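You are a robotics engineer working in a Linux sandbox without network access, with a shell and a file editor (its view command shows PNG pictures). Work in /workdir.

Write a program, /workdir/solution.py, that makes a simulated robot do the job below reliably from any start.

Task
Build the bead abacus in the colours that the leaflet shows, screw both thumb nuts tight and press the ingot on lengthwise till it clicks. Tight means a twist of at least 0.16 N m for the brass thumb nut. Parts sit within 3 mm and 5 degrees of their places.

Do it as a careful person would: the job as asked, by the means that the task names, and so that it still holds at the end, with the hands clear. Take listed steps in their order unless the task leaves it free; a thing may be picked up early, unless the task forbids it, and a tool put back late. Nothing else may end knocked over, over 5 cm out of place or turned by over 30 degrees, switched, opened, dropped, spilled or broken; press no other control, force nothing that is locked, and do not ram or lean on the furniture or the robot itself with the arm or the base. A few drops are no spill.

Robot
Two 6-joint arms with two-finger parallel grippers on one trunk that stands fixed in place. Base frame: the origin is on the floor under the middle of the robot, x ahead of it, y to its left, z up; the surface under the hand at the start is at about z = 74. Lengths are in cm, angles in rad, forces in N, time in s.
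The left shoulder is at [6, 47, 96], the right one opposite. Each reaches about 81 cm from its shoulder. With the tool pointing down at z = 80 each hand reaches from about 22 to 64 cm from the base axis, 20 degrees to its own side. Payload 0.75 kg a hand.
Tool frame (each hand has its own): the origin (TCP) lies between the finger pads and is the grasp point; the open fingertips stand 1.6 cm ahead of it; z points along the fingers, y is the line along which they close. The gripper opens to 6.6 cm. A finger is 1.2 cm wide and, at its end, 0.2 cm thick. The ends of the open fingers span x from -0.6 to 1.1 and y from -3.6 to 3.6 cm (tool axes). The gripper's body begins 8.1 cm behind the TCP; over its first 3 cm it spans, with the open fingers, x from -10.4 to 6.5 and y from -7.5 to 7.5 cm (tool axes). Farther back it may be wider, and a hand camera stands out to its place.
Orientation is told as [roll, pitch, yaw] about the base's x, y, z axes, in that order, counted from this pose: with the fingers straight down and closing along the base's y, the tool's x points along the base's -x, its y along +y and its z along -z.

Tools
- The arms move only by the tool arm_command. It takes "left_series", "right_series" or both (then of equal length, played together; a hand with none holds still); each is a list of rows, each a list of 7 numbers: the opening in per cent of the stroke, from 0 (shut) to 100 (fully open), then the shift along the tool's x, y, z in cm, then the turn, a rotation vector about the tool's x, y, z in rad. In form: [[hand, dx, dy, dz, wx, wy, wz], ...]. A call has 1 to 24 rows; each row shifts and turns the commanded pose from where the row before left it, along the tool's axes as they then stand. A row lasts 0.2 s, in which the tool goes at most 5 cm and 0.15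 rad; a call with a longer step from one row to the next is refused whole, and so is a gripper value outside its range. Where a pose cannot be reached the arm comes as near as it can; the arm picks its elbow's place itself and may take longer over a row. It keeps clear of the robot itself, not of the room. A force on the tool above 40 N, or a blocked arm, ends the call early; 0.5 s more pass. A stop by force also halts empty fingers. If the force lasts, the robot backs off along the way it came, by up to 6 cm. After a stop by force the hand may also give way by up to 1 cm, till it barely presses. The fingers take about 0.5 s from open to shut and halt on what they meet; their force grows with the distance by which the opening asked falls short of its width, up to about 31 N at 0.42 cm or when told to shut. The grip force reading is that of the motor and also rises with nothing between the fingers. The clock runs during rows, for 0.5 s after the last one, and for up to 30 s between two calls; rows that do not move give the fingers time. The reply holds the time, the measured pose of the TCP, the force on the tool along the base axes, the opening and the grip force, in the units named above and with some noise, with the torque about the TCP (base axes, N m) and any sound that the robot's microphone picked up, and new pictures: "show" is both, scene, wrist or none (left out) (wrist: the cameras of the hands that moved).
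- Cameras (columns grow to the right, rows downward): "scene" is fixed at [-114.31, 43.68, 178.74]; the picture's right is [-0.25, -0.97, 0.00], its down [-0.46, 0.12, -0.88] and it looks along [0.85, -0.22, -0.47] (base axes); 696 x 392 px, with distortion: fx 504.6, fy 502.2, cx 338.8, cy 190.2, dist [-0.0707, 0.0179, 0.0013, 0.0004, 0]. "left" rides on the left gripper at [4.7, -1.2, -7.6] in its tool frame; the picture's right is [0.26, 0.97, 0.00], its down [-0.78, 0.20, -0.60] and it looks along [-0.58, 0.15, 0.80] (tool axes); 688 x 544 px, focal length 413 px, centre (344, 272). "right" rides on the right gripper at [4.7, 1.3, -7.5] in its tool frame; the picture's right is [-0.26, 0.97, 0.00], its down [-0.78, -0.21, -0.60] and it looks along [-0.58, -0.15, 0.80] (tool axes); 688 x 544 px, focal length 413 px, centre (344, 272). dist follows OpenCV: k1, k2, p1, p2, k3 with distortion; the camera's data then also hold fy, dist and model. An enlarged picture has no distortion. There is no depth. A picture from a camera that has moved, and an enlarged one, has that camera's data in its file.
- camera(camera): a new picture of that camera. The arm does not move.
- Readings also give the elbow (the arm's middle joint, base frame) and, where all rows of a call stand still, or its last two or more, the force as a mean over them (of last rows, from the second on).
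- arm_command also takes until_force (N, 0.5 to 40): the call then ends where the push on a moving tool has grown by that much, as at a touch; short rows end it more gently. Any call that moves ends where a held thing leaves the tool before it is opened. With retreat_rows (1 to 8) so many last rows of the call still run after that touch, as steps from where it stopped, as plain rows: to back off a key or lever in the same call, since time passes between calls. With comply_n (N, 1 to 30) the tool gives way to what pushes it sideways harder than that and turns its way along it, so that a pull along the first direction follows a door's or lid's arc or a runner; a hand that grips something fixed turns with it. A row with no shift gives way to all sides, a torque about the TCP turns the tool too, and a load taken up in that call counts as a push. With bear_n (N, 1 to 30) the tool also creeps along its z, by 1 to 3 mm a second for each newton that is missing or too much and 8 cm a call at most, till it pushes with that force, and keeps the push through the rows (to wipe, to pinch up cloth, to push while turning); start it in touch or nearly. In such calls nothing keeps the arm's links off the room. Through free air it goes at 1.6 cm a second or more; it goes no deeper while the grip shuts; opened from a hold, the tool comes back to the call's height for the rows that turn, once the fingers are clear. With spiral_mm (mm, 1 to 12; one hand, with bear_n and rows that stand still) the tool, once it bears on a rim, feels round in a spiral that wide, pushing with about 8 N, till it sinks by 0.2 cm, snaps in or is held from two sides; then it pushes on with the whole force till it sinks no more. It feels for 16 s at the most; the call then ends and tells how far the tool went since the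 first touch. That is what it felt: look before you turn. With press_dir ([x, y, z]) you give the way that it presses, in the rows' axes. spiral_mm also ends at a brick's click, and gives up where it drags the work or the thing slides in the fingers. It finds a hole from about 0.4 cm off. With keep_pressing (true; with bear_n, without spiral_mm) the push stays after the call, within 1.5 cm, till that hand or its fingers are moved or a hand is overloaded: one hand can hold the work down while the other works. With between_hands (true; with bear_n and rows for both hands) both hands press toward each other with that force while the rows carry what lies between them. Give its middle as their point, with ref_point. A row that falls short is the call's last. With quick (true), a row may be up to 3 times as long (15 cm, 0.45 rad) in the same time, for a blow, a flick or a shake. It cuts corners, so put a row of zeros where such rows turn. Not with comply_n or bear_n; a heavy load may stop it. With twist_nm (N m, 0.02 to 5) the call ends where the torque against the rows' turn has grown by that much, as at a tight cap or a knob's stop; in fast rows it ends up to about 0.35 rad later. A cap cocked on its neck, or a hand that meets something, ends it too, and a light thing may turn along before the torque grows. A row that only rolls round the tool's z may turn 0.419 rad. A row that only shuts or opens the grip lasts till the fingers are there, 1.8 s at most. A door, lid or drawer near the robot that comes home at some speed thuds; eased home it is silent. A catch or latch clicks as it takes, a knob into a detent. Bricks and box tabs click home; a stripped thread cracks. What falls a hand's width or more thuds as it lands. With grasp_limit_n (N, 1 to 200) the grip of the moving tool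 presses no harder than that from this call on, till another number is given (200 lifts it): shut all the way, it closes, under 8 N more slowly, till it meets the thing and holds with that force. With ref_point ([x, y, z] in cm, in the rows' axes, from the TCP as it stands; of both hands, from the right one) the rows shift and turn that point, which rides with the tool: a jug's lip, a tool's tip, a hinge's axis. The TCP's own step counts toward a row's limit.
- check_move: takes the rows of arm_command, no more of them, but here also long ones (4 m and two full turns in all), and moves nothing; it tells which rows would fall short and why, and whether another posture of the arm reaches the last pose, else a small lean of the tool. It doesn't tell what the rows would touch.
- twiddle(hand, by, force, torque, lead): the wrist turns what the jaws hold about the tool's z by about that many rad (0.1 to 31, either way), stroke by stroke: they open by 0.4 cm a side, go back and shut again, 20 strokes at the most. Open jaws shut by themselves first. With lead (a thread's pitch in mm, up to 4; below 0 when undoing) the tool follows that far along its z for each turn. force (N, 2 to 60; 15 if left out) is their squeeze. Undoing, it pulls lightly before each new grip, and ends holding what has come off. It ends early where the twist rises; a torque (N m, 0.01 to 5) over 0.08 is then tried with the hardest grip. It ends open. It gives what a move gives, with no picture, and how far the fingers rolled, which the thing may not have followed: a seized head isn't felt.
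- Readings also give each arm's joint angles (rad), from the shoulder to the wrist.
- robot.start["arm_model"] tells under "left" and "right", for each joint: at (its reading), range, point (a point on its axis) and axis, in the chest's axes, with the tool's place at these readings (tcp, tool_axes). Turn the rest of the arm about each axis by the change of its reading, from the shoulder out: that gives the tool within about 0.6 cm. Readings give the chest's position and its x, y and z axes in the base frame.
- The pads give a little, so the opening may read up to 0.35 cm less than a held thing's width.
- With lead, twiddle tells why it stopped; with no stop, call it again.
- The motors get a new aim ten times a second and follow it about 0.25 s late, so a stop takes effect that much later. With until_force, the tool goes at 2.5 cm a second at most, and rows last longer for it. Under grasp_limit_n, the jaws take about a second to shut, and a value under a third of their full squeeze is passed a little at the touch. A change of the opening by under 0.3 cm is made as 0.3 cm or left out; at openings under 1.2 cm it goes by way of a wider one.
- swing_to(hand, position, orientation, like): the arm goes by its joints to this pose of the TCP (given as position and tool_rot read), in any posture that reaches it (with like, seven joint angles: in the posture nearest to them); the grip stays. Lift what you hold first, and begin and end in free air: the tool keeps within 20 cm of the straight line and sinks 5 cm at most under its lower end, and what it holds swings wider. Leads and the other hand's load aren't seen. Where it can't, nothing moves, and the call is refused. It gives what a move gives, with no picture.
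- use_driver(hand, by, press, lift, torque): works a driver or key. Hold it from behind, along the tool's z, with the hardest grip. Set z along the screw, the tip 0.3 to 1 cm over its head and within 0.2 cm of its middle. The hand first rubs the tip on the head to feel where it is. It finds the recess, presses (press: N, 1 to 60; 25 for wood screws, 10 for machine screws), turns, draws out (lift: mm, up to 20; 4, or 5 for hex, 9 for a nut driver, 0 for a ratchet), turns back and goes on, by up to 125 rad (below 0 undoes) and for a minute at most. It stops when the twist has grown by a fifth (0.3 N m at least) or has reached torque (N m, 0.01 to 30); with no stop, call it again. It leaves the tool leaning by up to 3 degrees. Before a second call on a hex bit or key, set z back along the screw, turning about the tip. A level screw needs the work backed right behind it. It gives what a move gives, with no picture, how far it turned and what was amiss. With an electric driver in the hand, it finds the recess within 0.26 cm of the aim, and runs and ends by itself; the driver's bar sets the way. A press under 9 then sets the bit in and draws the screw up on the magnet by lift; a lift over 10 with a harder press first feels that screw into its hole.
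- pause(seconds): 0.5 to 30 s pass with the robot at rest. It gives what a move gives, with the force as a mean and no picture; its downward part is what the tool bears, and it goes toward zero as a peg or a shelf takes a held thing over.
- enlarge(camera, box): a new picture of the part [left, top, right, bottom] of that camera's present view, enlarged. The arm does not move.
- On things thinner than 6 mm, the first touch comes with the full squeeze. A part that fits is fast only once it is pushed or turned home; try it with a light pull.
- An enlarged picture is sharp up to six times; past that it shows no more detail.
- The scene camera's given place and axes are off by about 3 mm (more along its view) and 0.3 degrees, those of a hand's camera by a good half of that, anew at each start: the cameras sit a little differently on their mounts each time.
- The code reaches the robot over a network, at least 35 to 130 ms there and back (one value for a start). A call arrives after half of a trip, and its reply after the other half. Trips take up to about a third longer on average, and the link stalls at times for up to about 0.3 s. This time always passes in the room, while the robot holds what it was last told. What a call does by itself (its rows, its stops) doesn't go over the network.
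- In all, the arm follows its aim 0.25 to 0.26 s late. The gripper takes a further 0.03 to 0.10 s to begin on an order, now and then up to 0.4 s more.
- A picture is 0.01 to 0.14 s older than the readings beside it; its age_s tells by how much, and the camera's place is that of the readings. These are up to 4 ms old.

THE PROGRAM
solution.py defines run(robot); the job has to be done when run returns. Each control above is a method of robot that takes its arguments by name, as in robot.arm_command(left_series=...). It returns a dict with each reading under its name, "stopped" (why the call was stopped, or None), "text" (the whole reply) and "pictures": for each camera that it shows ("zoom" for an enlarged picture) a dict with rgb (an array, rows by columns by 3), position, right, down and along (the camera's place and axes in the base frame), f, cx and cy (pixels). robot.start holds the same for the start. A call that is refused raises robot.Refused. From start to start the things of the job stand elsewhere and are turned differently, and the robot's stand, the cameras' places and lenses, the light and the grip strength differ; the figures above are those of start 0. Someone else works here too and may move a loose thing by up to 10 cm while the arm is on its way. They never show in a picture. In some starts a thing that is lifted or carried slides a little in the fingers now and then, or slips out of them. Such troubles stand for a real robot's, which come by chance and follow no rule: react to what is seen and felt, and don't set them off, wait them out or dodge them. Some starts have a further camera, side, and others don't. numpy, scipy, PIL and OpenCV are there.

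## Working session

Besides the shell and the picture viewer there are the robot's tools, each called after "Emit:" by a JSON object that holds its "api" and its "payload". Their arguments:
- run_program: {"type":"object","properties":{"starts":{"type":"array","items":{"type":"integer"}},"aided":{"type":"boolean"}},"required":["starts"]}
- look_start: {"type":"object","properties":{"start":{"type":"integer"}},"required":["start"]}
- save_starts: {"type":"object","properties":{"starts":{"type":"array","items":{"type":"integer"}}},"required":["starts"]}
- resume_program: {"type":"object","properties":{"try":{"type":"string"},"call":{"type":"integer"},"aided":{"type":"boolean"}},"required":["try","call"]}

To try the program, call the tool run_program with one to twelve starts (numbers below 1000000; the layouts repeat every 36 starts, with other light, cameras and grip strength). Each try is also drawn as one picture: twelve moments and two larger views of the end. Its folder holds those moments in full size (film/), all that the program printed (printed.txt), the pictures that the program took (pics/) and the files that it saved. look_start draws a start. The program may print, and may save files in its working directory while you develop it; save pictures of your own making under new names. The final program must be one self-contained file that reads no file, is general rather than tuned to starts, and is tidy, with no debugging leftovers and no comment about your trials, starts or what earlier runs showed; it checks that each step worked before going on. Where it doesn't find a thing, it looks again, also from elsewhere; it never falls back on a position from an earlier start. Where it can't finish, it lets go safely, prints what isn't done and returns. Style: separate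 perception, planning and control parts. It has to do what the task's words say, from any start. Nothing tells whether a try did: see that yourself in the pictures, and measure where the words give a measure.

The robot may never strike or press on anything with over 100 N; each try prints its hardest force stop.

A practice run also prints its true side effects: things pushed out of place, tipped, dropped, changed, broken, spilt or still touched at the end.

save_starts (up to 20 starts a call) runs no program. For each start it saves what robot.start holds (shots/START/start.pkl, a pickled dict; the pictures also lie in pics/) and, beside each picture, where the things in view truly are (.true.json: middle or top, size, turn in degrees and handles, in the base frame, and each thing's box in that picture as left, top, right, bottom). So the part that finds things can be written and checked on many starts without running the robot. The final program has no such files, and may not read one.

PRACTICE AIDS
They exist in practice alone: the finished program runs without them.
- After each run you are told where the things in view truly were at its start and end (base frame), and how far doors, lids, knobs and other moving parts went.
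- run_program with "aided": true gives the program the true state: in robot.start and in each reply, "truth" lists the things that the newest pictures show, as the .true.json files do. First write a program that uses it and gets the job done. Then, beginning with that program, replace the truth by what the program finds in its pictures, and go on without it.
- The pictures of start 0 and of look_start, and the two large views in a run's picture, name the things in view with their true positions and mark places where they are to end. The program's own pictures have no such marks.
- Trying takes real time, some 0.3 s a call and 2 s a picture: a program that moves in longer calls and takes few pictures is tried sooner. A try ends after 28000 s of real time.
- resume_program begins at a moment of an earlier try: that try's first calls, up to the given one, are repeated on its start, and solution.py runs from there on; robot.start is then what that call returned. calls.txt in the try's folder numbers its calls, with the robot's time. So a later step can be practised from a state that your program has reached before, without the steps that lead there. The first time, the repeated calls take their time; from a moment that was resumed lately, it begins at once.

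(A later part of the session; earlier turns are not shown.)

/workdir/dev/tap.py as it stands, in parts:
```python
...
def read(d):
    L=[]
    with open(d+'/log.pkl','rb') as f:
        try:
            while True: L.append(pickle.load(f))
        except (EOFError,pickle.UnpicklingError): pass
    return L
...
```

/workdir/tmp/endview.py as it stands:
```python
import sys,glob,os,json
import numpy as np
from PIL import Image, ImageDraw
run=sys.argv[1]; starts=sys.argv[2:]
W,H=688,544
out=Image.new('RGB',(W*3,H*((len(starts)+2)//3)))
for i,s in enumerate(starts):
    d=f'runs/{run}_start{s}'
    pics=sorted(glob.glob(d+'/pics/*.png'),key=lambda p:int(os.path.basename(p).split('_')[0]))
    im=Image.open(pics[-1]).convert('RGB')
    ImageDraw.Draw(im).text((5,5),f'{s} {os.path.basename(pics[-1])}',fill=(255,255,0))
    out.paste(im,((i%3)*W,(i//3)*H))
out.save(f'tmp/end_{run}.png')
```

Emit:
{"api": "run_program", "payload": {"starts": [649818,407329,865610,714200,876096,502598,258195,540184,102785,532052,659207,413295]}}

```text
start 649818: the program ran to its end; ended at 1197 s after 739 calls; force stops 0; side effects: none; picture: runs/036_start649818/film.png
truly, at the start (base frame, cm): abacus foot middle [40.2, -19.5, 82.7], turned 50.0 degrees; abacus bead middle [53.7, 4.4, 74.8], turned -104.0 degrees; abacus bead middle [45.5, -0.3, 74.8], turned 43.0 degrees; abacus bead middle [34.6, -3.8, 74.8], turned 115.0 degrees; abacus bead middle [59.2, -20.4, 74.8], turned -77.0 degrees; abacus bead middle [41.6, 27.7, 74.8], turned 12.0 degrees; abacus bead middle [57.3, -32.3, 74.8], turned 11.0 degrees; abacus bead middle [32.7, 28.3, 74.8], turned -151.0 degrees; abacus bead middle [31.4, 2.9, 74.8], turned 80.0 degrees; abacus bead middle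 [34.7, -44.1, 74.8], turned 80.0 degrees; abacus bead middle [28.0, -42.4, 74.8], turned 36.0 degrees; abacus bead middle [66.5, -37.1, 74.8], turned 11.0 degrees; abacus bead middle [28.9, -4.2, 74.8], turned 51.0 degrees; abacus beam middle [53.9, 18.6, 74.6], turned -2.0 degrees; abacus top rail middle [45.5, -47.5, 74.7], turned 81.0 degrees; brass thumb nut middle [39.4, 3.6, 75.1], turned 117.0 degrees
truly, at the end (base frame, cm): abacus foot middle [27.1, -0.4, 82.7], turned 99.0 degrees; abacus bead middle [26.4, 3.9, 77.2], turned -125.0 degrees; abacus bead middle [27.8, -4.8, 80.4], turned 66.0 degrees; abacus bead middle [27.7, -4.8, 77.2], turned 109.0 degrees; abacus bead middle [27.1, -0.5, 80.4], turned -40.0 degrees; abacus bead middle [27.0, -0.4, 78.8], turned -86.0 degrees; abacus bead middle [27.7, -4.8, 78.8], turned 64.0 degrees; abacus bead middle [26.3, 3.9, 80.4], turned 135.0 degrees; abacus bead middle [26.4, 3.9, 78.8], turned -170.0 degrees; abacus bead middle [27.0, -0.4, 77.2], turned 75.0 degrees; abacus bead middle [27.7, -4.8, 82.0], turned 133.0 degrees; abacus bead middle [27.0, -0.4, 82.0], turned 92.0 degrees; abacus bead middle [26.4, 3.9, 82.0], turned 65.0 degrees; abacus bead middle [26.4, 3.9, 86.6], turned 31.0 degrees; abacus bead middle [27.8, -4.7, 86.6], turned 24.0 degrees; abacus bead middle [27.1, -0.4, 86.6], turned 122.0 degrees
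A nut is tight at 0.210 N m after 6.21 turns.
A nut is tight at 0.210 N m after 6.17 turns.
The ingot has clicked.
The abacus is built.

start 407329: the program ran to its end; ended at 1237 s after 775 calls; force stops 0; side effects: none; picture: runs/036_start407329/film.png
truly, at the start (base frame, cm): abacus foot middle [51.2, -3.5, 82.7], turned -163.0 degrees; abacus bead middle [41.2, 11.5, 74.8], turned 109.0 degrees; abacus bead middle [32.4, -13.0, 74.8], turned 68.0 degrees; abacus bead middle [34.1, 7.1, 74.8], turned -35.0 degrees; abacus bead middle [42.5, -33.7, 74.8], turned -174.0 degrees; abacus bead middle [49.8, 7.0, 74.8], turned -148.0 degrees; abacus bead middle [26.1, -43.1, 74.8], turned 166.0 degrees; abacus bead middle [33.6, -4.3, 74.8], turned 87.0 degrees; abacus bead middle [26.8, -4.5, 74.8], turned 165.0 degrees; abacus bead middle [42.6, 20.9, 74.8], turned 175.0 degrees; abacus bead middle [44.7, -25.7, 74.8], turned -153.0 degrees; abacus bead middle [51.0, -33.4, 74.8], turned 173.0 degrees; abacus bead middle [34.6, -31.6, 74.8], turned -149.0 degrees; abacus bead middle [28.0, 4.3, 74.8], turned -101.0 degrees; abacus bead middle [50.1, -18.1, 74.8], turned 128.0 degrees; abacus bead middle [35.7, 26.9, 74.8], turned 24.0 degrees
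truly, at the end (base frame, cm): abacus foot middle [29.3, 0.3, 82.7], turned -83.0 degrees; abacus bead middle [29.8, -4.0, 77.2], turned 99.0 degrees; abacus bead middle [28.8, 4.7, 80.4], turned 15.0 degrees; abacus bead middle [29.3, 0.3, 78.8], turned 33.0 degrees; abacus bead middle [29.8, -4.0, 78.8], turned -142.0 degrees; abacus bead middle [28.8, 4.6, 77.2], turned -126.0 degrees; abacus bead middle [29.3, 0.3, 80.4], turned -152.0 degrees; abacus bead middle [29.4, 0.3, 77.2], turned 78.0 degrees; abacus bead middle [28.8, 4.6, 78.8], turned 130.0 degrees; abacus bead middle [29.3, 0.3, 82.0], turned 161.0 degrees; abacus bead middle [29.8, -4.1, 82.0], turned -165.0 degrees; abacus bead middle [29.8, -4.1, 80.4], turned -153.0 degrees; abacus bead middle [28.8, 4.7, 82.0], turned 175.0 degrees; abacus bead middle [29.3, 0.3, 86.6], turned -106.0 degrees; abacus bead middle [29.8, -4.0, 86.6], turned 152.0 degrees; abacus bead middle [28.8, 4.6, 86.6], turned -14.0 degrees
A nut is tight at 0.210 N m after 6.19 turns.
A nut is tight at 0.210 N m after 6.19 turns.
The ingot has clicked.
The abacus is built.

start 865610: the program ran to its end; ended at 1451 s after 860 calls; force stops 0; side effects: none; picture: runs/036_start865610/film.png
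truly, at the start (base frame, cm): abacus foot middle [38.6, -10.6, 82.7], turned 72.0 degrees; abacus bead middle [49.2, 33.4, 74.8], turned -168.0 degrees; abacus bead middle [43.4, 30.3, 74.8], turned 7.0 degrees; abacus bead middle [30.9, 36.2, 74.8], turned -176.0 degrees; abacus bead middle [27.1, -5.6, 74.8], turned -107.0 degrees; abacus bead middle [28.6, 2.5, 74.8], turned -177.0 degrees; abacus bead middle [25.3, -26.9, 74.8], turned 98.0 degrees; abacus bead middle [34.5, 11.1, 74.8], turned -74.0 degrees; abacus bead middle [32.6, 30.0, 74.8], turned -15.0 degrees; abacus bead middle [55.0, 4.1, 74.8], turned 89.0 degrees; abacus bead middle [26.8, -35.9, 74.8], turned -82.0 degrees; abacus bead middle [34.3, -28.4, 74.8], turned 106.0 degrees; abacus bead middle [24.0, 9.6, 74.8], turned 142.0 degrees; abacus bead middle [51.7, -17.3, 74.8], turned -2.0 degrees; abacus bead middle [53.1, -25.9, 74.8], turned -70.0 degrees; abacus bead middle [25.4, 35.6, 74.8], turned 14.0 degrees
truly, at the end (base frame, cm): abacus foot middle [29.6, -0.8, 82.7], turned 88.0 degrees; abacus bead middle [29.8, 3.7, 77.2], turned -155.0 degrees; abacus bead middle [29.7, -0.8, 82.0], turned -84.0 degrees; abacus bead middle [29.7, 3.6, 82.0], turned 152.0 degrees; abacus bead middle [29.5, -5.1, 78.8], turned -80.0 degrees; abacus bead middle [29.6, -0.7, 78.8], turned -140.0 degrees; abacus bead middle [29.7, -0.8, 80.4], turned -156.0 degrees; abacus bead middle [29.6, -0.7, 77.2], turned -84.0 degrees; abacus bead middle [29.7, 3.7, 78.8], turned -50.0 degrees; abacus bead middle [29.7, 3.6, 80.4], turned 72.0 degrees; abacus bead middle [29.4, -5.1, 82.0], turned -54.0 degrees; abacus bead middle [29.4, -5.2, 80.4], turned 136.0 degrees; abacus bead middle [29.5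, -5.1, 77.2], turned -68.0 degrees; abacus bead middle [29.5, -5.1, 86.6], turned 44.0 degrees; abacus bead middle [29.6, -0.8, 86.6], turned -58.0 degrees; abacus bead middle [29.7, 3.6, 86.6], turned -80.0 degrees
Setback: the fingers didn't close on the red
Setback: a part slipped out of the right hand
A nut is tight at 0.210 N m after 6.18 turns.
A nut is tight at 0.210 N m after 6.20 turns.
The ingot has clicked.
The abacus is built.

start 714200: the program ran to its end; ended at 1411 s after 819 calls; force stops 0; side effects: none; picture: runs/036_start714200/film.png
truly, at the start (base frame, cm): abacus foot middle [38.9, -2.5, 82.7], turned -92.0 degrees; abacus bead middle [30.9, -9.4, 74.8], turned 174.0 degrees; abacus bead middle [26.2, -2.2, 74.8], turned 174.0 degrees; abacus bead middle [53.7, 21.3, 74.8], turned -71.0 degrees; abacus bead middle [31.6, -30.9, 74.8], turned 174.0 degrees; abacus bead middle [37.9, 26.2, 74.8], turned -115.0 degrees; abacus bead middle [51.9, -5.4, 74.8], turned -89.0 degrees; abacus bead middle [47.5, 2.1, 74.8], turned -109.0 degrees; abacus bead middle [30.3, 29.0, 74.8], turned -20.0 degrees; abacus bead middle [33.2, 20.6, 74.8], turned 27.0 degrees; abacus bead middle [55.7, -25.0, 74.8], turned -135.0 degrees; abacus bead middle [39.1, -28.7, 74.8], turned -168.0 degrees; abacus bead middle [30.3, -19.6, 74.8], turned 175.0 degrees; abacus bead middle [21.6, 33.9, 74.8], turned -69.0 degrees; abacus beam middle [43.7, 20.9, 74.6], turned -91.0 degrees; abacus top rail middle [48.0, -24.5, 74.7], turned -89.0 degrees
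truly, at the end (base frame, cm): abacus foot middle [29.5, -0.1, 82.7], turned -83.0 degrees; abacus bead middle [28.9, 4.3, 82.0], turned 152.0 degrees; abacus bead middle [29.5, -0.1, 82.0], turned -134.0 degrees; abacus bead middle [28.9, 4.3, 77.2], turned -105.0 degrees; abacus bead middle [29.5, -0.1, 80.4], turned -148.0 degrees; abacus bead middle [30.1, -4.5, 77.2], turned 148.0 degrees; abacus bead middle [30.1, -4.5, 78.8], turned -80.0 degrees; abacus bead middle [29.5, -0.1, 77.2], turned -133.0 degrees; abacus bead middle [28.9, 4.3, 78.8], turned -55.0 degrees; abacus bead middle [28.9, 4.3, 80.4], turned -10.0 degrees; abacus bead middle [29.5, -0.1, 78.8], turned -122.0 degrees; abacus bead middle [30.1, -4.4, 80.4], turned -149.0 degrees; abacus bead middle [30.0, -4.4, 82.0], turned -178.0 degrees; abacus bead middle [30.0, -4.4, 86.6], turned 29.0 degrees; abacus bead middle [28.9, 4.3, 86.6], turned -118.0 degrees; abacus bead middle [29.5, -0.1, 86.6], turned 0.0 degrees
Setback: the fingers didn't close on the green
A nut is tight at 0.210 N m after 6.13 turns.
A nut is tight at 0.210 N m after 6.21 turns.
Setback: the left hand doesn't get to where it should
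The ingot has clicked.
The abacus is built.

start 876096: the program ran to its end; ended at 1264 s after 779 calls; force stops 0; side effects: none; picture: runs/036_start876096/film.png
truly, at the start (base frame, cm): abacus foot middle [54.7, 5.4, 82.7], turned -84.0 degrees; abacus bead middle [38.4, 35.6, 74.8], turned 176.0 degrees; abacus bead middle [66.4, 24.1, 74.8], turned 33.0 degrees; abacus bead middle [54.0, 20.3, 74.8], turned 172.0 degrees; abacus bead middle [46.6, -21.2, 74.8], turned 9.0 degrees; abacus bead middle [30.9, 5.1, 74.8], turned -126.0 degrees; abacus bead middle [56.1, -31.6, 74.8], turned -112.0 degrees; abacus bead middle [36.1, 14.1, 74.8], turned -91.0 degrees; abacus bead middle [49.4, 43.2, 74.8], turned -76.0 degrees; abacus bead middle [53.3, 31.7, 74.8], turned 44.0 degrees; abacus bead middle [33.1, -4.4, 74.8], turned -127.0 degrees; abacus bead middle [45.8, -11.6, 74.8], turned -10.0 degrees; abacus bead middle [31.4, -23.7, 74.8], turned 20.0 degrees; abacus bead middle [46.1, 1.3, 74.8], turned -72.0 degrees; abacus bead middle [39.7, -19.6, 74.8], turned 80.0 degrees; abacus bead middle [44.3, 30.9, 74.8], turned 25.0 degrees
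truly, at the end (base frame, cm): abacus foot middle [32.8, -0.2, 82.7], turned -96.0 degrees; abacus bead middle [32.7, -0.2, 78.8], turned 46.0 degrees; abacus bead middle [33.3, 4.2, 80.4], turned 6.0 degrees; abacus bead middle [33.3, 4.2, 77.2], turned 146.0 degrees; abacus bead middle [32.8, -0.1, 80.4], turned 39.0 degrees; abacus bead middle [32.3, -4.5, 77.2], turned -163.0 degrees; abacus bead middle [32.3, -4.6, 78.8], turned -73.0 degrees; abacus bead middle [32.8, -0.1, 82.0], turned -83.0 degrees; abacus bead middle [33.3, 4.2, 78.8], turned -96.0 degrees; abacus bead middle [32.8, -0.1, 77.2], turned -7.0 degrees; abacus bead middle [32.3, -4.5, 82.0], turned -102.0 degrees; abacus bead middle [32.3, -4.5, 80.4], turned -1.0 degrees; abacus bead middle [33.2, 4.2, 82.0], turned -46.0 degrees; abacus bead middle [32.7, -0.2, 86.6], turned -93.0 degrees; abacus bead middle [32.3, -4.5, 86.6], turned 60.0 degrees; abacus bead middle [33.3, 4.2, 86.6], turned 48.0 degrees
A nut is tight at 0.210 N m after 6.20 turns.
A nut is tight at 0.210 N m after 6.17 turns.
The ingot has clicked.
The abacus is built.

start 502598: the program ran to its end; ended at 1253 s after 756 calls; force stops 0; side effects: none; picture: runs/036_start502598/film.png
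truly, at the start (base frame, cm): abacus foot middle [44.3, 8.6, 82.7], turned -91.0 degrees; abacus bead middle [30.1, 3.6, 74.8], turned -127.0 degrees; abacus bead middle [37.9, 31.4, 74.8], turned -2.0 degrees; abacus bead middle [30.8, 46.6, 74.8], turned 107.0 degrees; abacus bead middle [56.7, -13.7, 74.8], turned -168.0 degrees; abacus bead middle [41.5, 23.4, 74.8], turned -38.0 degrees; abacus bead middle [54.7, 2.5, 74.8], turned 71.0 degrees; abacus bead middle [23.2, 32.0, 74.8], turned 105.0 degrees; abacus bead middle [24.6, 20.9, 74.8], turned 118.0 degrees; abacus bead middle [56.7, 24.3, 74.8], turned 134.0 degrees; abacus bead middle [31.2, 12.3, 74.8], turned 177.0 degrees; abacus bead middle [28.1, -13.0, 74.8], turned -30.0 degrees; abacus bead middle [53.8, 10.7, 74.8], turned 68.0 degrees; abacus bead middle [21.6, 8.1, 74.8], turned 35.0 degrees; abacus bead middle [24.7, -3.6, 74.8], turned -156.0 degrees; abacus bead middle [35.2, 21.5, 74.8], turned 123.0 degrees
truly, at the end (base frame, cm): abacus foot middle [26.9, 0.2, 82.7], turned -101.0 degrees; abacus bead middle [26.1, -4.1, 82.0], turned -136.0 degrees; abacus bead middle [27.7, 4.5, 80.4], turned -36.0 degrees; abacus bead middle [27.7, 4.5, 82.0], turned 54.0 degrees; abacus bead middle [26.9, 0.2, 80.4], turned -136.0 degrees; abacus bead middle [27.7, 4.5, 77.2], turned -35.0 degrees; abacus bead middle [26.1, -4.1, 78.8], turned 46.0 degrees; abacus bead middle [26.1, -4.1, 80.4], turned -179.0 degrees; abacus bead middle [27.7, 4.5, 78.8], turned 55.0 degrees; abacus bead middle [26.9, 0.2, 77.2], turned 92.0 degrees; abacus bead middle [26.9, 0.2, 78.8], turned -178.0 degrees; abacus bead middle [27.0, 0.2, 82.0], turned -130.0 degrees; abacus bead middle [26.1, -4.1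, 77.2], turned 29.0 degrees; abacus bead middle [27.7, 4.5, 86.6], turned -63.0 degrees; abacus bead middle [26.1, -4.1, 86.6], turned 101.0 degrees; abacus bead middle [26.9, 0.2, 86.6], turned 101.0 degrees
A nut is tight at 0.195 N m after 6.36 turns.
A nut is tight at 0.210 N m after 6.18 turns.
The ingot has clicked.
The abacus is built.

start 258195: the program ran to its end; ended at 1206 s after 725 calls; force stops 0; side effects: none; picture: runs/036_start258195/film.png
truly, at the start (base frame, cm): abacus foot middle [38.3, 5.0, 82.7], turned 96.0 degrees; abacus bead middle [40.0, 25.2, 74.8], turned -176.0 degrees; abacus bead middle [60.6, 14.1, 74.8], turned 177.0 degrees; abacus bead middle [53.4, 30.5, 74.8], turned 23.0 degrees; abacus bead middle [40.0, -25.6, 74.8], turned 93.0 degrees; abacus bead middle [62.3, 31.9, 74.8], turned -131.0 degrees; abacus bead middle [26.5, 14.5, 74.8], turned -76.0 degrees; abacus bead middle [55.3, 11.0, 74.8], turned -34.0 degrees; abacus bead middle [34.4, 25.4, 74.8], turned -174.0 degrees; abacus bead middle [36.8, 38.8, 74.8], turned 146.0 degrees; abacus bead middle [37.8, -13.9, 74.8], turned 136.0 degrees; abacus bead middle [61.1, -9.2, 74.8], turned 146.0 degrees; abacus bead middle [50.8, -5.3, 74.8], turned -139.0 degrees; abacus bead middle [36.5, 48.5, 74.8], turned 106.0 degrees; abacus bead middle [48.4, -21.8, 74.8], turned 165.0 degrees; abacus bead middle [53.4, 23.9, 74.8], turned -21.0 degrees
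truly, at the end (base frame, cm): abacus foot middle [28.3, 0.1, 82.7], turned 79.0 degrees; abacus bead middle [28.2, 0.1, 78.8], turned 86.0 degrees; abacus bead middle [28.2, 0.1, 77.2], turned 131.0 degrees; abacus bead middle [29.1, 4.5, 77.2], turned -15.0 degrees; abacus bead middle [28.3, 0.1, 80.4], turned 67.0 degrees; abacus bead middle [27.5, -4.2, 77.2], turned 174.0 degrees; abacus bead middle [27.5, -4.2, 78.8], turned -45.0 degrees; abacus bead middle [27.5, -4.2, 80.4], turned -77.0 degrees; abacus bead middle [29.1, 4.4, 78.8], turned 161.0 degrees; abacus bead middle [29.0, 4.4, 80.4], turned 88.0 degrees; abacus bead middle [27.5, -4.2, 82.0], turned 170.0 degrees; abacus bead middle [28.3, 0.1, 82.0], turned 178.0 degrees; abacus bead middle [29.1, 4.4, 82.0], turned -138.0 degrees; abacus bead middle [28.3, 0.1, 86.6], turned 43.0 degrees; abacus bead middle [29.1, 4.4, 86.6], turned -164.0 degrees; abacus bead middle [27.5, -4.2, 86.6], turned -62.0 degrees
A nut is tight at 0.210 N m after 6.24 turns.
A nut is tight at 0.210 N m after 6.23 turns.
The ingot has clicked.
The abacus is built.

start 540184: the program ran to its end; ended at 1269 s after 775 calls; force stops 0; side effects: none; picture: runs/036_start540184/film.png
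truly, at the start (base frame, cm): abacus foot middle [46.4, -4.2, 82.7], turned -95.0 degrees; abacus bead middle [48.4, 11.5, 74.8], turned -36.0 degrees; abacus bead middle [26.5, 2.6, 74.8], turned -55.0 degrees; abacus bead middle [64.5, 18.3, 74.8], turned 34.0 degrees; abacus bead middle [40.6, -23.4, 74.8], turned -106.0 degrees; abacus bead middle [32.8, -3.1, 74.8], turned -155.0 degrees; abacus bead middle [58.6, -15.6, 74.8], turned -171.0 degrees; abacus bead middle [56.2, 4.2, 74.8], turned 148.0 degrees; abacus bead middle [28.0, 17.7, 74.8], turned -152.0 degrees; abacus bead middle [25.8, 31.1, 74.8], turned 61.0 degrees; abacus bead middle [49.9, -23.0, 74.8], turned 4.0 degrees; abacus bead middle [30.2, -14.6, 74.8], turned 105.0 degrees; abacus bead middle [41.8, 12.3, 74.8], turned -161.0 degrees; abacus bead middle [56.1, 28.0, 74.8], turned 170.0 degrees; abacus bead middle [54.4, -9.1, 74.8], turned 162.0 degrees; abacus bead middle [43.3, 18.4, 74.8], turned 7.0 degrees
truly, at the end (base frame, cm): abacus foot middle [28.6, -0.8, 82.7], turned -77.0 degrees; abacus bead middle [27.6, 3.5, 77.2], turned -53.0 degrees; abacus bead middle [27.6, 3.4, 80.4], turned -57.0 degrees; abacus bead middle [29.6, -5.2, 82.0], turned 5.0 degrees; abacus bead middle [28.5, -0.9, 80.4], turned -21.0 degrees; abacus bead middle [28.5, -0.9, 78.8], turned -111.0 degrees; abacus bead middle [29.6, -5.1, 78.8], turned -131.0 degrees; abacus bead middle [28.5, -0.8, 77.2], turned 130.0 degrees; abacus bead middle [27.6, 3.4, 78.8], turned -158.0 degrees; abacus bead middle [28.5, -0.9, 82.0], turned -19.0 degrees; abacus bead middle [27.6, 3.4, 82.0], turned -19.0 degrees; abacus bead middle [29.6, -5.1, 80.4], turned 28.0 degrees; abacus bead middle [29.5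, -5.1, 77.2], turned -148.0 degrees; abacus bead middle [27.6, 3.4, 86.6], turned 123.0 degrees; abacus bead middle [29.6, -5.1, 86.6], turned -172.0 degrees; abacus bead middle [28.5, -0.9, 86.6], turned -11.0 degrees
Setback: the fingers didn't close on the red
A nut is tight at 0.210 N m after 6.22 turns.
A nut is tight at 0.210 N m after 6.22 turns.
The ingot has clicked.
The abacus is built.

start 102785: the program ran to its end; ended at 1315 s after 814 calls; force stops 0; side effects: none; picture: runs/036_start102785/film.png
truly, at the start (base frame, cm): abacus foot middle [52.5, -3.3, 82.7], turned -176.0 degrees; abacus bead middle [59.9, 10.5, 74.8], turned 127.0 degrees; abacus bead middle [50.8, 29.0, 74.8], turned -127.0 degrees; abacus bead middle [47.2, 20.9, 74.8], turned -69.0 degrees; abacus bead middle [25.8, -21.4, 74.8], turned -36.0 degrees; abacus bead middle [29.2, 13.0, 74.8], turned 66.0 degrees; abacus bead middle [42.3, 9.7, 74.8], turned 172.0 degrees; abacus bead middle [50.4, 13.8, 74.8], turned 152.0 degrees; abacus bead middle [27.3, 26.1, 74.8], turned -51.0 degrees; abacus bead middle [35.3, 23.6, 74.8], turned -85.0 degrees; abacus bead middle [33.6, -1.1, 74.8], turned -63.0 degrees; abacus bead middle [48.7, 4.6, 74.8], turned 6.0 degrees; abacus bead middle [51.7, -16.4, 74.8], turned -91.0 degrees; abacus bead middle [42.6, 38.9, 74.8], turned 27.0 degrees; abacus bead middle [34.5, -25.2, 74.8], turned -32.0 degrees; abacus bead middle [58.2, 15.9, 74.8], turned 78.0 degrees
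truly, at the end (base frame, cm): abacus foot middle [28.6, -0.6, 82.7], turned -90.0 degrees; abacus bead middle [28.6, -5.0, 82.0], turned 82.0 degrees; abacus bead middle [28.6, -4.9, 80.4], turned 171.0 degrees; abacus bead middle [28.5, -0.5, 78.8], turned -97.0 degrees; abacus bead middle [28.6, -4.9, 78.8], turned 19.0 degrees; abacus bead middle [28.5, 3.9, 82.0], turned 140.0 degrees; abacus bead middle [28.5, 3.8, 78.8], turned 171.0 degrees; abacus bead middle [28.5, 3.9, 80.4], turned 141.0 degrees; abacus bead middle [28.6, -0.6, 80.4], turned -82.0 degrees; abacus bead middle [28.6, -0.6, 82.0], turned -82.0 degrees; abacus bead middle [28.5, 3.9, 77.2], turned -68.0 degrees; abacus bead middle [28.5, -0.6, 77.2], turned 20.0 degrees; abacus bead middle [28.6, -4.9, 77.2], turned -47.0 degrees; abacus bead middle [28.6, -0.6, 86.6], turned 1.0 degrees; abacus bead middle [28.6, -5.0, 86.6], turned -17.0 degrees; abacus bead middle [28.5, 3.8, 86.6], turned 49.0 degrees
Setback: the nut part isn't where it was
A nut is tight at 0.210 N m after 6.14 turns.
A nut is tight at 0.210 N m after 6.22 turns.
The ingot has clicked.
The abacus is built.

start 532052: the program ran to its end; ended at 1145 s after 734 calls; force stops 0; side effects: none; picture: runs/036_start532052/film.png
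truly, at the start (base frame, cm): abacus foot middle [45.2, 3.5, 82.7], turned -91.0 degrees; abacus bead middle [29.0, 32.3, 74.8], turned 168.0 degrees; abacus bead middle [59.6, 10.8, 74.8], turned 171.0 degrees; abacus bead middle [31.2, 41.2, 74.8], turned 172.0 degrees; abacus bead middle [37.2, 2.2, 74.8], turned -97.0 degrees; abacus bead middle [36.6, 12.6, 74.8], turned -35.0 degrees; abacus bead middle [55.3, 0.1, 74.8], turned -29.0 degrees; abacus bead middle [40.0, 37.6, 74.8], turned 60.0 degrees; abacus bead middle [35.7, 20.3, 74.8], turned 162.0 degrees; abacus bead middle [36.3, 25.9, 74.8], turned 171.0 degrees; abacus bead middle [29.7, -18.6, 74.8], turned -28.0 degrees; abacus bead middle [44.8, -30.4, 74.8], turned -78.0 degrees; abacus bead middle [60.3, -16.5, 74.8], turned 1.0 degrees; abacus bead middle [43.9, 19.0, 74.8], turned 175.0 degrees; abacus bead middle [28.9, 1.8, 74.8], turned -34.0 degrees; abacus bead middle [27.9, 18.8, 74.8], turned -77.0 degrees
truly, at the end (base frame, cm): abacus foot middle [28.0, -0.1, 82.7], turned -80.0 degrees; abacus bead middle [27.2, 4.3, 82.0], turned 136.0 degrees; abacus bead middle [28.7, -4.4, 80.4], turned 137.0 degrees; abacus bead middle [28.7, -4.4, 82.0], turned 17.0 degrees; abacus bead middle [27.3, 4.3, 78.8], turned -145.0 degrees; abacus bead middle [28.0, 0.0, 78.8], turned -44.0 degrees; abacus bead middle [28.7, -4.4, 78.8], turned -20.0 degrees; abacus bead middle [28.0, 0.0, 82.0], turned 2.0 degrees; abacus bead middle [28.0, 0.0, 80.4], turned 137.0 degrees; abacus bead middle [27.3, 4.2, 80.4], turned 138.0 degrees; abacus bead middle [28.7, -4.4, 77.2], turned -9.0 degrees; abacus bead middle [28.0, -0.1, 77.2], turned -7.0 degrees; abacus bead middle [27.3, 4.3, 77.2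], turned 42.0 degrees; abacus bead middle [28.0, -0.1, 86.6], turned 138.0 degrees; abacus bead middle [28.7, -4.4, 86.6], turned -45.0 degrees; abacus bead middle [27.2, 4.3, 86.6], turned -96.0 degrees
A nut is tight at 0.210 N m after 6.14 turns.
A nut is tight at 0.210 N m after 6.18 turns.
The ingot has clicked.
The abacus is built.

start 659207: the program ran to its end; ended at 1339 s after 803 calls; force stops 0; side effects: none; picture: runs/036_start659207/film.png
truly, at the start (base frame, cm): abacus foot middle [43.9, 24.2, 82.7], turned -83.0 degrees; abacus bead middle [23.3, 29.1, 74.8], turned 132.0 degrees; abacus bead middle [24.2, 18.4, 74.8], turned -49.0 degrees; abacus bead middle [38.6, -2.5, 74.8], turned -174.0 degrees; abacus bead middle [53.8, 31.7, 74.8], turned -53.0 degrees; abacus bead middle [44.8, -6.2, 74.8], turned 179.0 degrees; abacus bead middle [22.8, 38.3, 74.8], turned -113.0 degrees; abacus bead middle [34.1, 31.5, 74.8], turned -158.0 degrees; abacus bead middle [25.5, 47.0, 74.8], turned 4.0 degrees; abacus bead middle [32.9, 3.5, 74.8], turned -9.0 degrees; abacus bead middle [31.4, -13.0, 74.8], turned 89.0 degrees; abacus bead middle [28.8, -3.2, 74.8], turned -164.0 degrees; abacus bead middle [39.0, -21.7, 74.8], turned 104.0 degrees; abacus bead middle [30.0, 19.2, 74.8], turned 13.0 degrees; abacus beam middle [50.6, 41.9, 74.6], turned -25.0 degrees; abacus top rail middle [57.1, -19.6, 74.7], turned -19.0 degrees
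truly, at the end (base frame, cm): abacus foot middle [28.5, 0.0, 82.7], turned -94.0 degrees; abacus bead middle [28.8, 4.4, 82.0], turned -121.0 degrees; abacus bead middle [28.5, 0.1, 77.2], turned 13.0 degrees; abacus bead middle [28.8, 4.5, 77.2], turned -101.0 degrees; abacus bead middle [28.8, 4.4, 78.8], turned -176.0 degrees; abacus bead middle [28.3, -4.4, 77.2], turned -99.0 degrees; abacus bead middle [28.3, -4.4, 78.8], turned -161.0 degrees; abacus bead middle [28.3, -4.4, 80.4], turned -8.0 degrees; abacus bead middle [28.6, 0.0, 80.4], turned 171.0 degrees; abacus bead middle [28.8, 4.4, 80.4], turned -87.0 degrees; abacus bead middle [28.6, 0.0, 78.8], turned -6.0 degrees; abacus bead middle [28.6, 0.0, 82.0], turned 36.0 degrees; abacus bead middle [28.2, -4.3, 82.0], turned -142.0 degrees; abacus bead middle [28.5, 0.0, 86.6], turned -156.0 degrees; abacus bead middle [28.3, -4.4, 86.6], turned 176.0 degrees; abacus bead middle [28.9, 4.4, 86.6], turned 5.0 degrees
Setback: a part slipped out of the right hand
A nut is tight at 0.210 N m after 6.17 turns.
A nut is tight at 0.210 N m after 6.18 turns.
The ingot has clicked.
The abacus is built.

start 413295: the program ran to its end; ended at 1424 s after 833 calls; force stops 0; side effects: none; picture: runs/036_start413295/film.png
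truly, at the start (base frame, cm): abacus foot middle [41.0, 12.0, 82.7], turned -90.0 degrees; abacus bead middle [33.2, 14.1, 74.8], turned 131.0 degrees; abacus bead middle [25.8, 39.2, 74.8], turned -3.0 degrees; abacus bead middle [62.8, 40.0, 74.8], turned 121.0 degrees; abacus bead middle [26.2, -2.6, 74.8], turned -8.0 degrees; abacus bead middle [33.1, 53.8, 74.8], turned 139.0 degrees; abacus bead middle [23.2, 4.1, 74.8], turned 95.0 degrees; abacus bead middle [27.8, 48.9, 74.8], turned -102.0 degrees; abacus bead middle [21.4, 25.3, 74.8], turned 55.0 degrees; abacus bead middle [34.4, 25.6, 74.8], turned 9.0 degrees; abacus bead middle [39.8, -12.3, 74.8], turned 178.0 degrees; abacus bead middle [32.6, -23.3, 74.8], turned -21.0 degrees; abacus bead middle [26.2, 17.2, 74.8], turned -33.0 degrees; abacus bead middle [30.5, -14.5, 74.8], turned -110.0 degrees; abacus bead middle [50.3, 28.7, 74.8], turned -150.0 degrees; abacus beam middle [41.9, 38.5, 74.6], turned 5.0 degrees
truly, at the end (base frame, cm): abacus foot middle [29.9, 0.6, 82.7], turned -102.0 degrees; abacus bead middle [30.8, 4.9, 77.2], turned -157.0 degrees; abacus bead middle [29.8, 0.6, 82.0], turned -105.0 degrees; abacus bead middle [30.8, 4.9, 78.8], turned 54.0 degrees; abacus bead middle [29.9, 0.6, 78.8], turned 62.0 degrees; abacus bead middle [29.9, 0.6, 80.4], turned -73.0 degrees; abacus bead middle [30.9, 4.9, 80.4], turned -18.0 degrees; abacus bead middle [28.9, -3.7, 82.0], turned -163.0 degrees; abacus bead middle [29.8, 0.6, 77.2], turned 135.0 degrees; abacus bead middle [30.8, 4.9, 82.0], turned 72.0 degrees; abacus bead middle [30.8, 4.9, 86.6], turned -88.0 degrees; abacus bead middle [29.9, 0.6, 86.6], turned 174.0 degrees; abacus bead middle [28.9, -3.7, 86.6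], turned 176.0 degrees; abacus beam middle [29.9, 0.7, 85.2], turned -102.0 degrees; abacus top rail middle [29.8, 0.7, 89.9], turned 78.0 degrees; brass thumb nut middle [31.7, 8.7, 91.7], turned 157.0 degrees
Setback: a part slipped out of the right hand
Setback: the fingers didn't close on the rail
A nut is tight at 0.210 N m after 6.29 turns.
A nut is tight at 0.210 N m after 6.14 turns.
The ingot has clicked.
The abacus is built.
```

```bash
cd /workdir; for d in runs/036_*; do echo "== $d $(grep -c 'thread MISS' $d/trace.txt) misses"; grep -E "TASK|SETBACK|NOTE|CRASH|Error" $d/trace.txt | grep -B1 -E "SETBACK|NOTE|CRASH|edgewise" | cut -c1-120 | head -8; done; grep -B14 "doesn't get to" runs/036_start714200/trace.txt | cut -c1-150; python3 tmp/endview.py 036 649818 407329 865610 714200 876096 502598 258195 540184 102785 532052 659207 413295
```

```text
== runs/036_start102785 2 misses
  46   91.7 TASK right nut [33.6 -9.0] tilt 0 cost 0.0 to [42 -16]
  48   96.5 !!!! SETBACK in pick : the nut part isn't where it was
== runs/036_start258195 0 misses
== runs/036_start407329 0 misses
== runs/036_start413295 0 misses
  62  126.0 TASK right white [23.1 4.0] tilt 10 cost 0.3 to [40 -6]
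  70  146.2 !!!! SETBACK in travel : a part slipped out of the right hand
--
 505  870.1 TASK right rail [52.8 -8.3] tilt 20 cost 1.8 to [50 -12]
 510  880.4 !!!! SETBACK in pick : the fingers didn't close on the rail
== runs/036_start502598 0 misses
== runs/036_start532052 1 misses
== runs/036_start540184 0 misses
  48   94.2 TASK right red [32.1 -3.3] tilt 0 cost 0.3 to [30 -20]
  53  103.8 !!!! SETBACK in pick : the fingers didn't close on the red
== runs/036_start649818 0 misses
== runs/036_start659207 0 misses
 465  769.1 TASK right rail [56.6 -20.1] tilt 0 cost 0.2 slot [0.0 15.2]
 472  780.5 !!!! SETBACK in perform : a part slipped out of the right hand
== runs/036_start714200 0 misses
 276  497.4 TASK left green [33.0 20.6] tilt 0 cost 2.3 slot [4.4 5.6]
 281  505.4 !!!! SETBACK in pick : the fingers didn't close on the green
--
 740 1266.3 TASK left ingot [57.9 6.2] tilt 28 cost 3.0 to [52 14]
 747 1278.1 !!!! SETBACK in settle : the left hand doesn't get to where it should
== runs/036_start865610 0 misses
 182  349.7 TASK left red [35.6 24.3] tilt 10 cost 0.4 slot [-4.4 2.4]
 187  358.0 !!!! SETBACK in pick : the fingers didn't close on the red
--
 532  900.1 TASK right rail [53.2 -38.9] tilt 0 cost 2.0 slot [0.0 15.2]
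 539  910.4 !!!! SETBACK in perform : a part slipped out of the right hand
== runs/036_start876096 1 misses
 735 1257.0   mounted nut sup 0.68 n 44 x3 [-0.02 0.01 0.25][-0.0 -0.0 0.0]
 735 1257.0 SEEN 1 of 1 seated 1
 736 1259.2   travel [25 0 103] err [0.2 -0.0 0.2] 2.2s
 737 1259.2   foot sup 0.81 n 556 [0.04 -0.09 -0.03][-0.2 0.0 0.3] 
 737 1259.2   mounted nut sup 0.66 n 47 x3 [-0.01 0.03 0.25][-0.0 0.0 -0.0]
 737 1259.2   mounted nut sup 0.67 n 43 x3 [-0.02 -0.00 0.56][-0.0 -0.0 0.0]
 739 1266.3   travel [32 9 103] err [-0.1 0.2 -0.0] 7.1s
 740 1266.3   foot sup 0.86 n 685 [0.04 -0.00 0.05][-0.2 0.2 0.0] 
 740 1266.3   mounted nut sup 0.86 n 43 [0.02 0.06 0.06][-0.0 0.0 -0.0]
 740 1266.3 SEEN 2 of 2 seated 2
 740 1266.3 SEEN 0 of 0 seated 0
 740 1266.3 TASK left ingot [57.9 6.2] tilt 28 cost 3.0 to [52 14]
 741 1270.6   travel [57 9 82] err [-0.1 0.7 0.2] 4.3s
 742 1270.6   part ingot sup 0.81 n 83 x7 [-0.14 0.33 0.03][-0.0 -0.0 -1.3] 
 747 1278.1 !!!! SETBACK in settle : the left hand doesn't get to where it should
```

View /workdir/tmp/end_036.png

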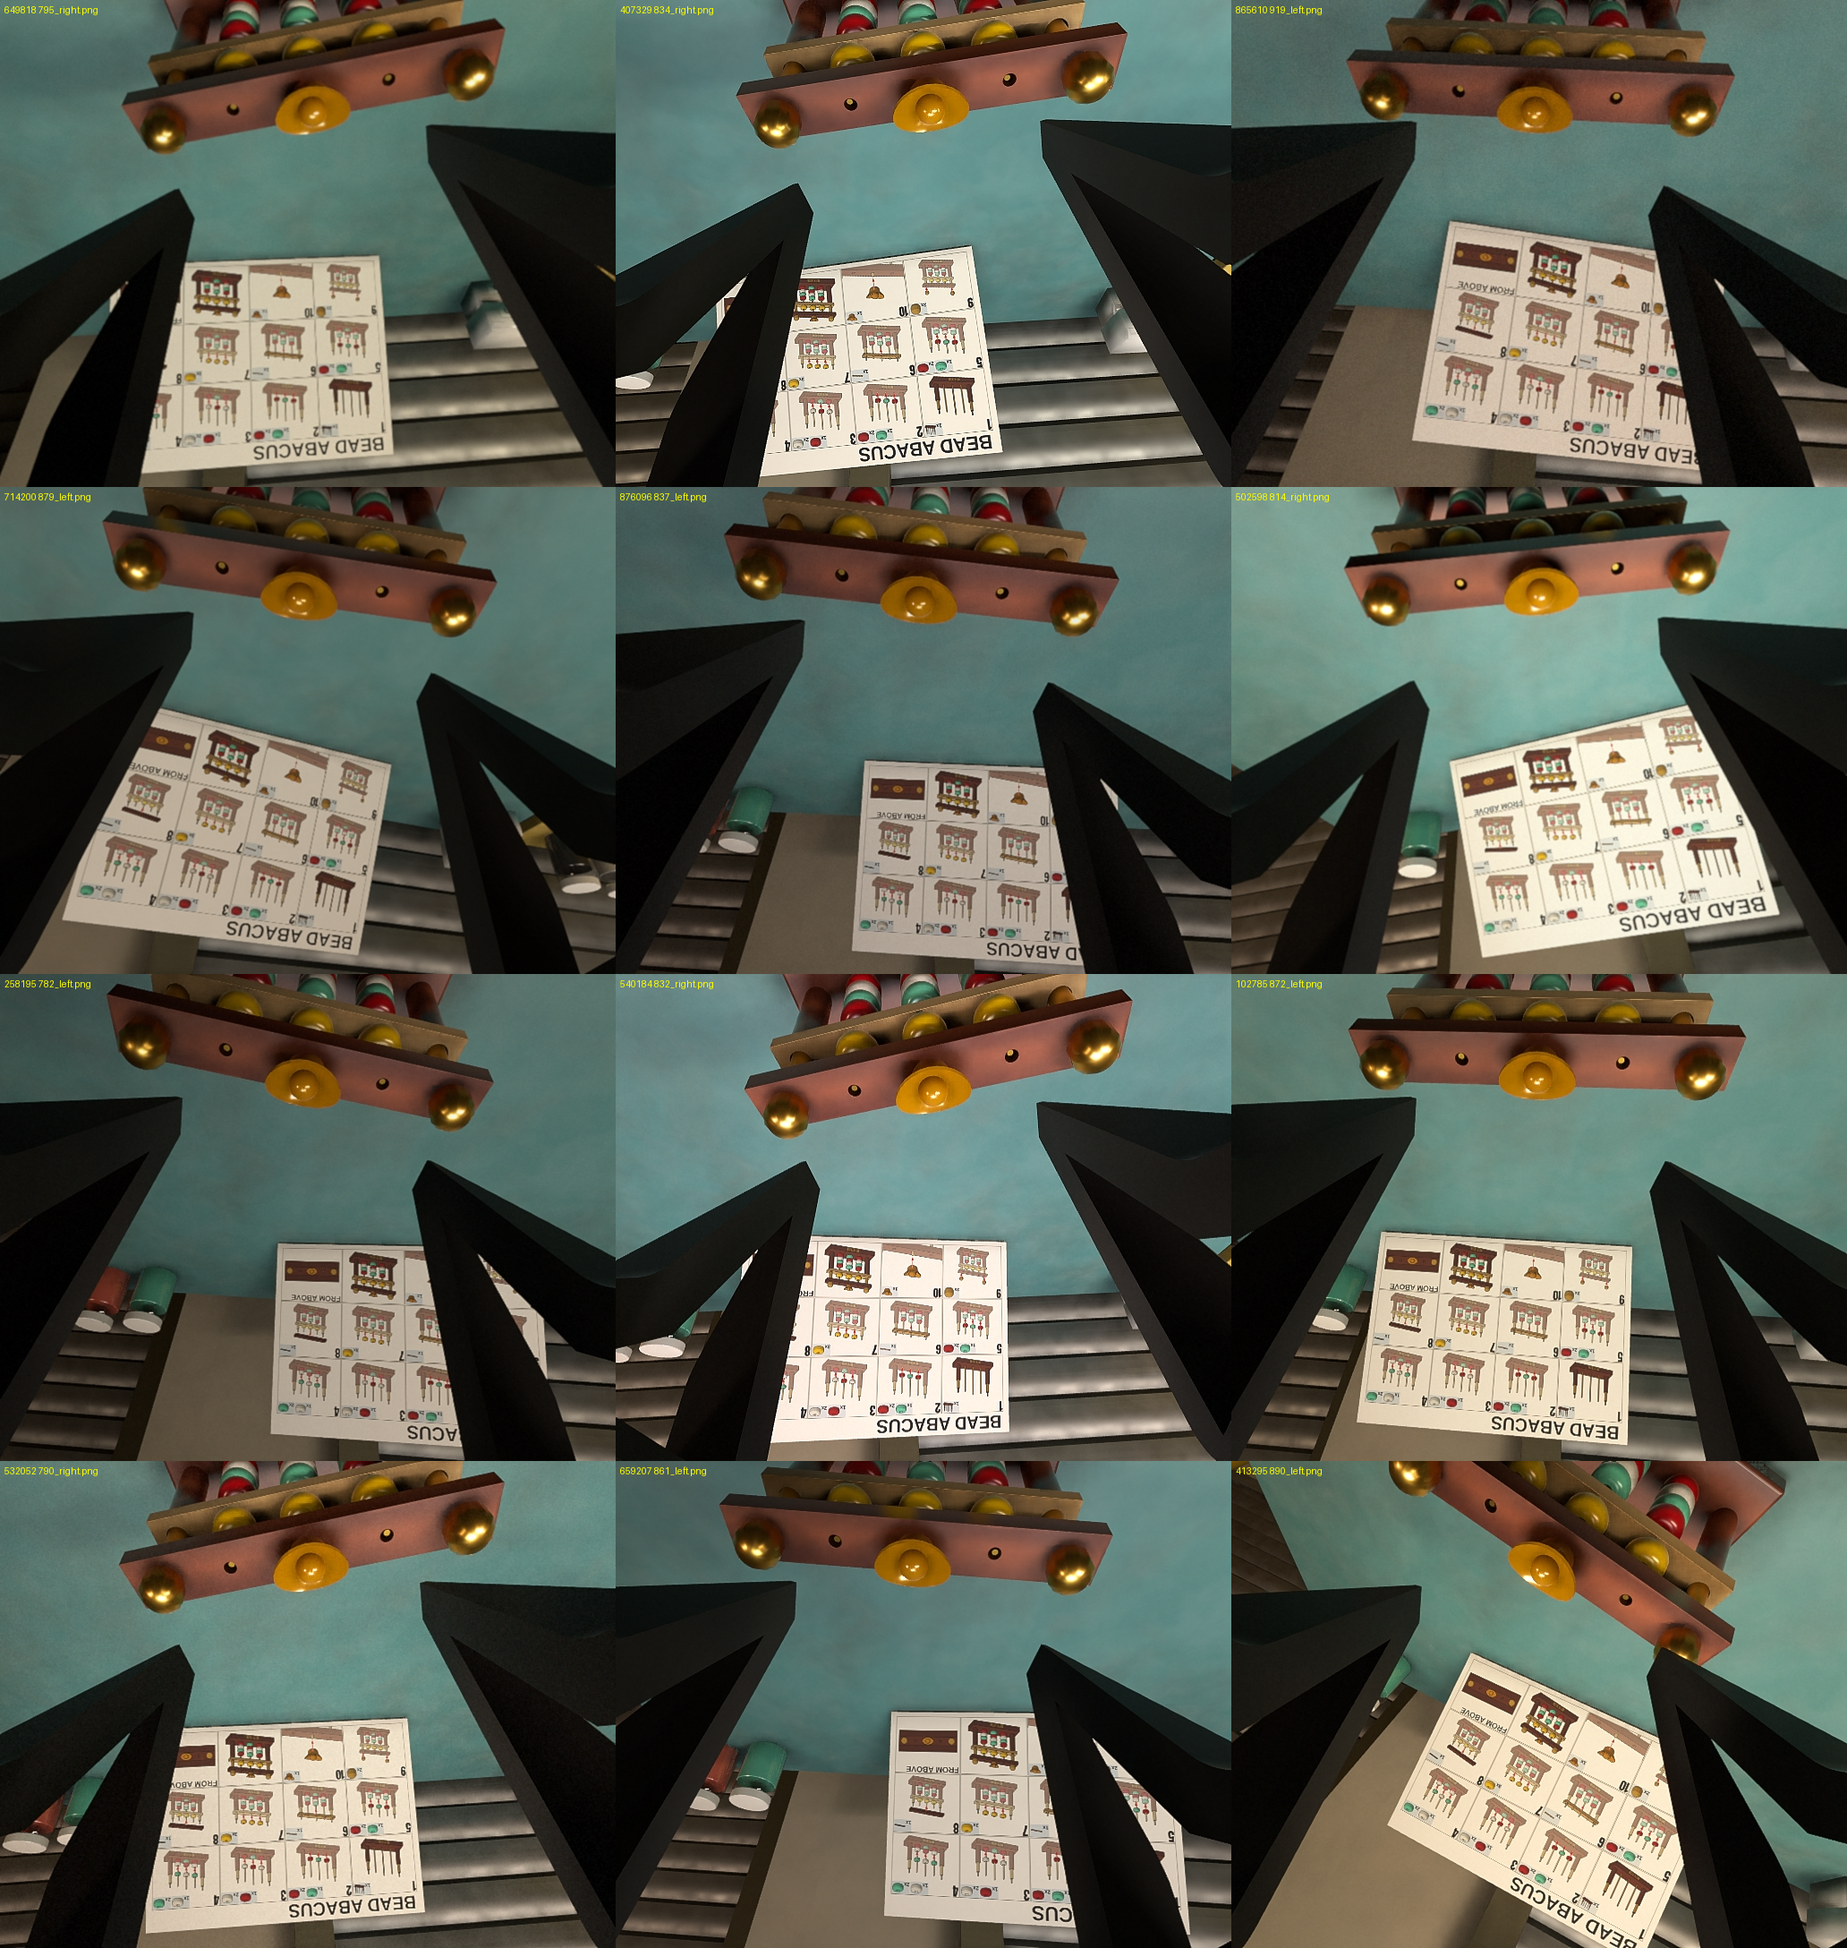

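```bash
cd /workdir && cat > tmp/w3.py <<'EOF'
import sys; sys.path.insert(0,'dev')
from tap import read
import numpy as np
def show(d,a,b):
    L=read(d)
    for n in range(a,b):
        nm,k,r=L[n]
        side='left' if 'left_series' in k else 'right'
        if nm=='arm_command': print(n,len(k[side+'_series']),r['time_s'],r[side+'_position'],r[side+'_wrist_force'],r[side+'_gripper_width'],r[side+'_joint angles'],(r['stopped'] or '')[:70],[l for l in r['text'].splitlines() if 'heard' in l or 'short' in l])
show('runs/036_start413295',66,71); show('runs/036_start714200',740,748)
EOF
python3 tmp/w3.py; grep -E "TASK.*white" runs/036_start413295/trace.txt | head -3; grep -E "TASK.*ingot" runs/036_start714200/trace.txt; grep -A1 "slipped" runs/036_start{659207,865610}/trace.txt -h| head -0; grep -hE "TASK.*rail" runs/036_start{659207,865610}/trace.txt
```

```text
66 2 138.3 [23.08, 4.22, 75.79] [1.3, -1.8, 3.7] 2.6 [1.201, 0.927, 0.0, 1.119, 0.141, 1.117, -1.772]  []
68 10 141.1 [23.12, 4.31, 79.63] [1.8, 2.0, -3.2] 2.6 [1.203, 0.864, 0.0, 1.103, 0.136, 1.196, -1.761]  []
69 24 146.2 [39.1, -4.35, 82.44] [0.6, 1.6, 2.0] 0.0 [0.927, 0.691, 0.0, 1.337, -0.052, 0.948, -0.035] stopped in row 23 (right hand): the held thing left the tool; the comm ['heard: thud']
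70 2 147.4 [39.07, -4.44, 82.43] [0.2, -0.2, 0.1] 0.79 [0.927, 0.691, 0.0, 1.337, -0.056, 0.949, -0.035]  []
740 15 1270.6 [57.7, 10.42, 82.77] [-4.6, 1.5, 0.6] 4.36 [0.499, 0.922, 0.0, 0.969, 0.482, 0.929, -1.04]  []
742 5 1272.7 [57.84, 8.85, 79.08] [-6.7, 4.7, 3.1] 4.36 [0.517, 1.04, 0.0, 0.86, 0.487, 0.934, -1.037]  []
743 6 1274.5 [58.07, 7.98, 76.69] [-9.1, 5.9, 1.5] 4.36 [0.529, 1.124, 0.0, 0.77, 0.478, 0.942, -1.026]  []
744 4 1276.0 [58.14, 7.81, 76.64] [1.9, -0.5, 0.8] 4.36 [0.531, 1.127, 0.0, 0.77, 0.478, 0.934, -1.026]  []
745 2 1277.0 [58.02, 7.83, 76.4] [-9.5, 6.7, 4.3] 4.36 [0.531, 1.134, 0.0, 0.759, 0.476, 0.944, -1.018]  []
746 2 1278.1 [58.03, 7.83, 76.4] [-10.6, 7.9, 7.9] 4.36 [0.531, 1.14, 0.0, 0.747, 0.471, 0.956, -1.016]  []
747 3 1279.4 [58.06, 7.82, 76.38] [4.7, -1.3, 11.5] 4.36 [0.531, 1.131, 0.0, 0.77, 0.48, 0.932, -1.016]  []
  36   75.2 TASK right white [26.2 -2.7] tilt 0 cost 0.3 to [36 -18]
  62  126.0 TASK right white [23.1 4.0] tilt 10 cost 0.3 to [40 -6]
 251  475.4 TASK left white [21.2 25.1] tilt 30 cost 1.8 slot [-4.4 4.0]
 740 1266.3 TASK left ingot [57.9 6.2] tilt 28 cost 3.0 to [52 14]
 781 1338.0 TASK left ingot [58.0 6.3] tilt 35 cost 3.1 to [50 12]
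 793 1364.5 TASK left ingot [50.0 12.0] tilt 0 cost 0.1 slot [0.0 16.6]
 465  769.1 TASK right rail [56.6 -20.1] tilt 0 cost 0.2 slot [0.0 15.2]
 505  838.9 TASK right rail [56.6 -19.9] tilt 0 cost 2.2 slot [0.0 15.2]
 532  900.1 TASK right rail [53.2 -38.9] tilt 0 cost 2.0 slot [0.0 15.2]
 572  967.3 TASK right rail [53.0 -39.0] tilt 0 cost 2.0 slot [0.0 15.2]
```

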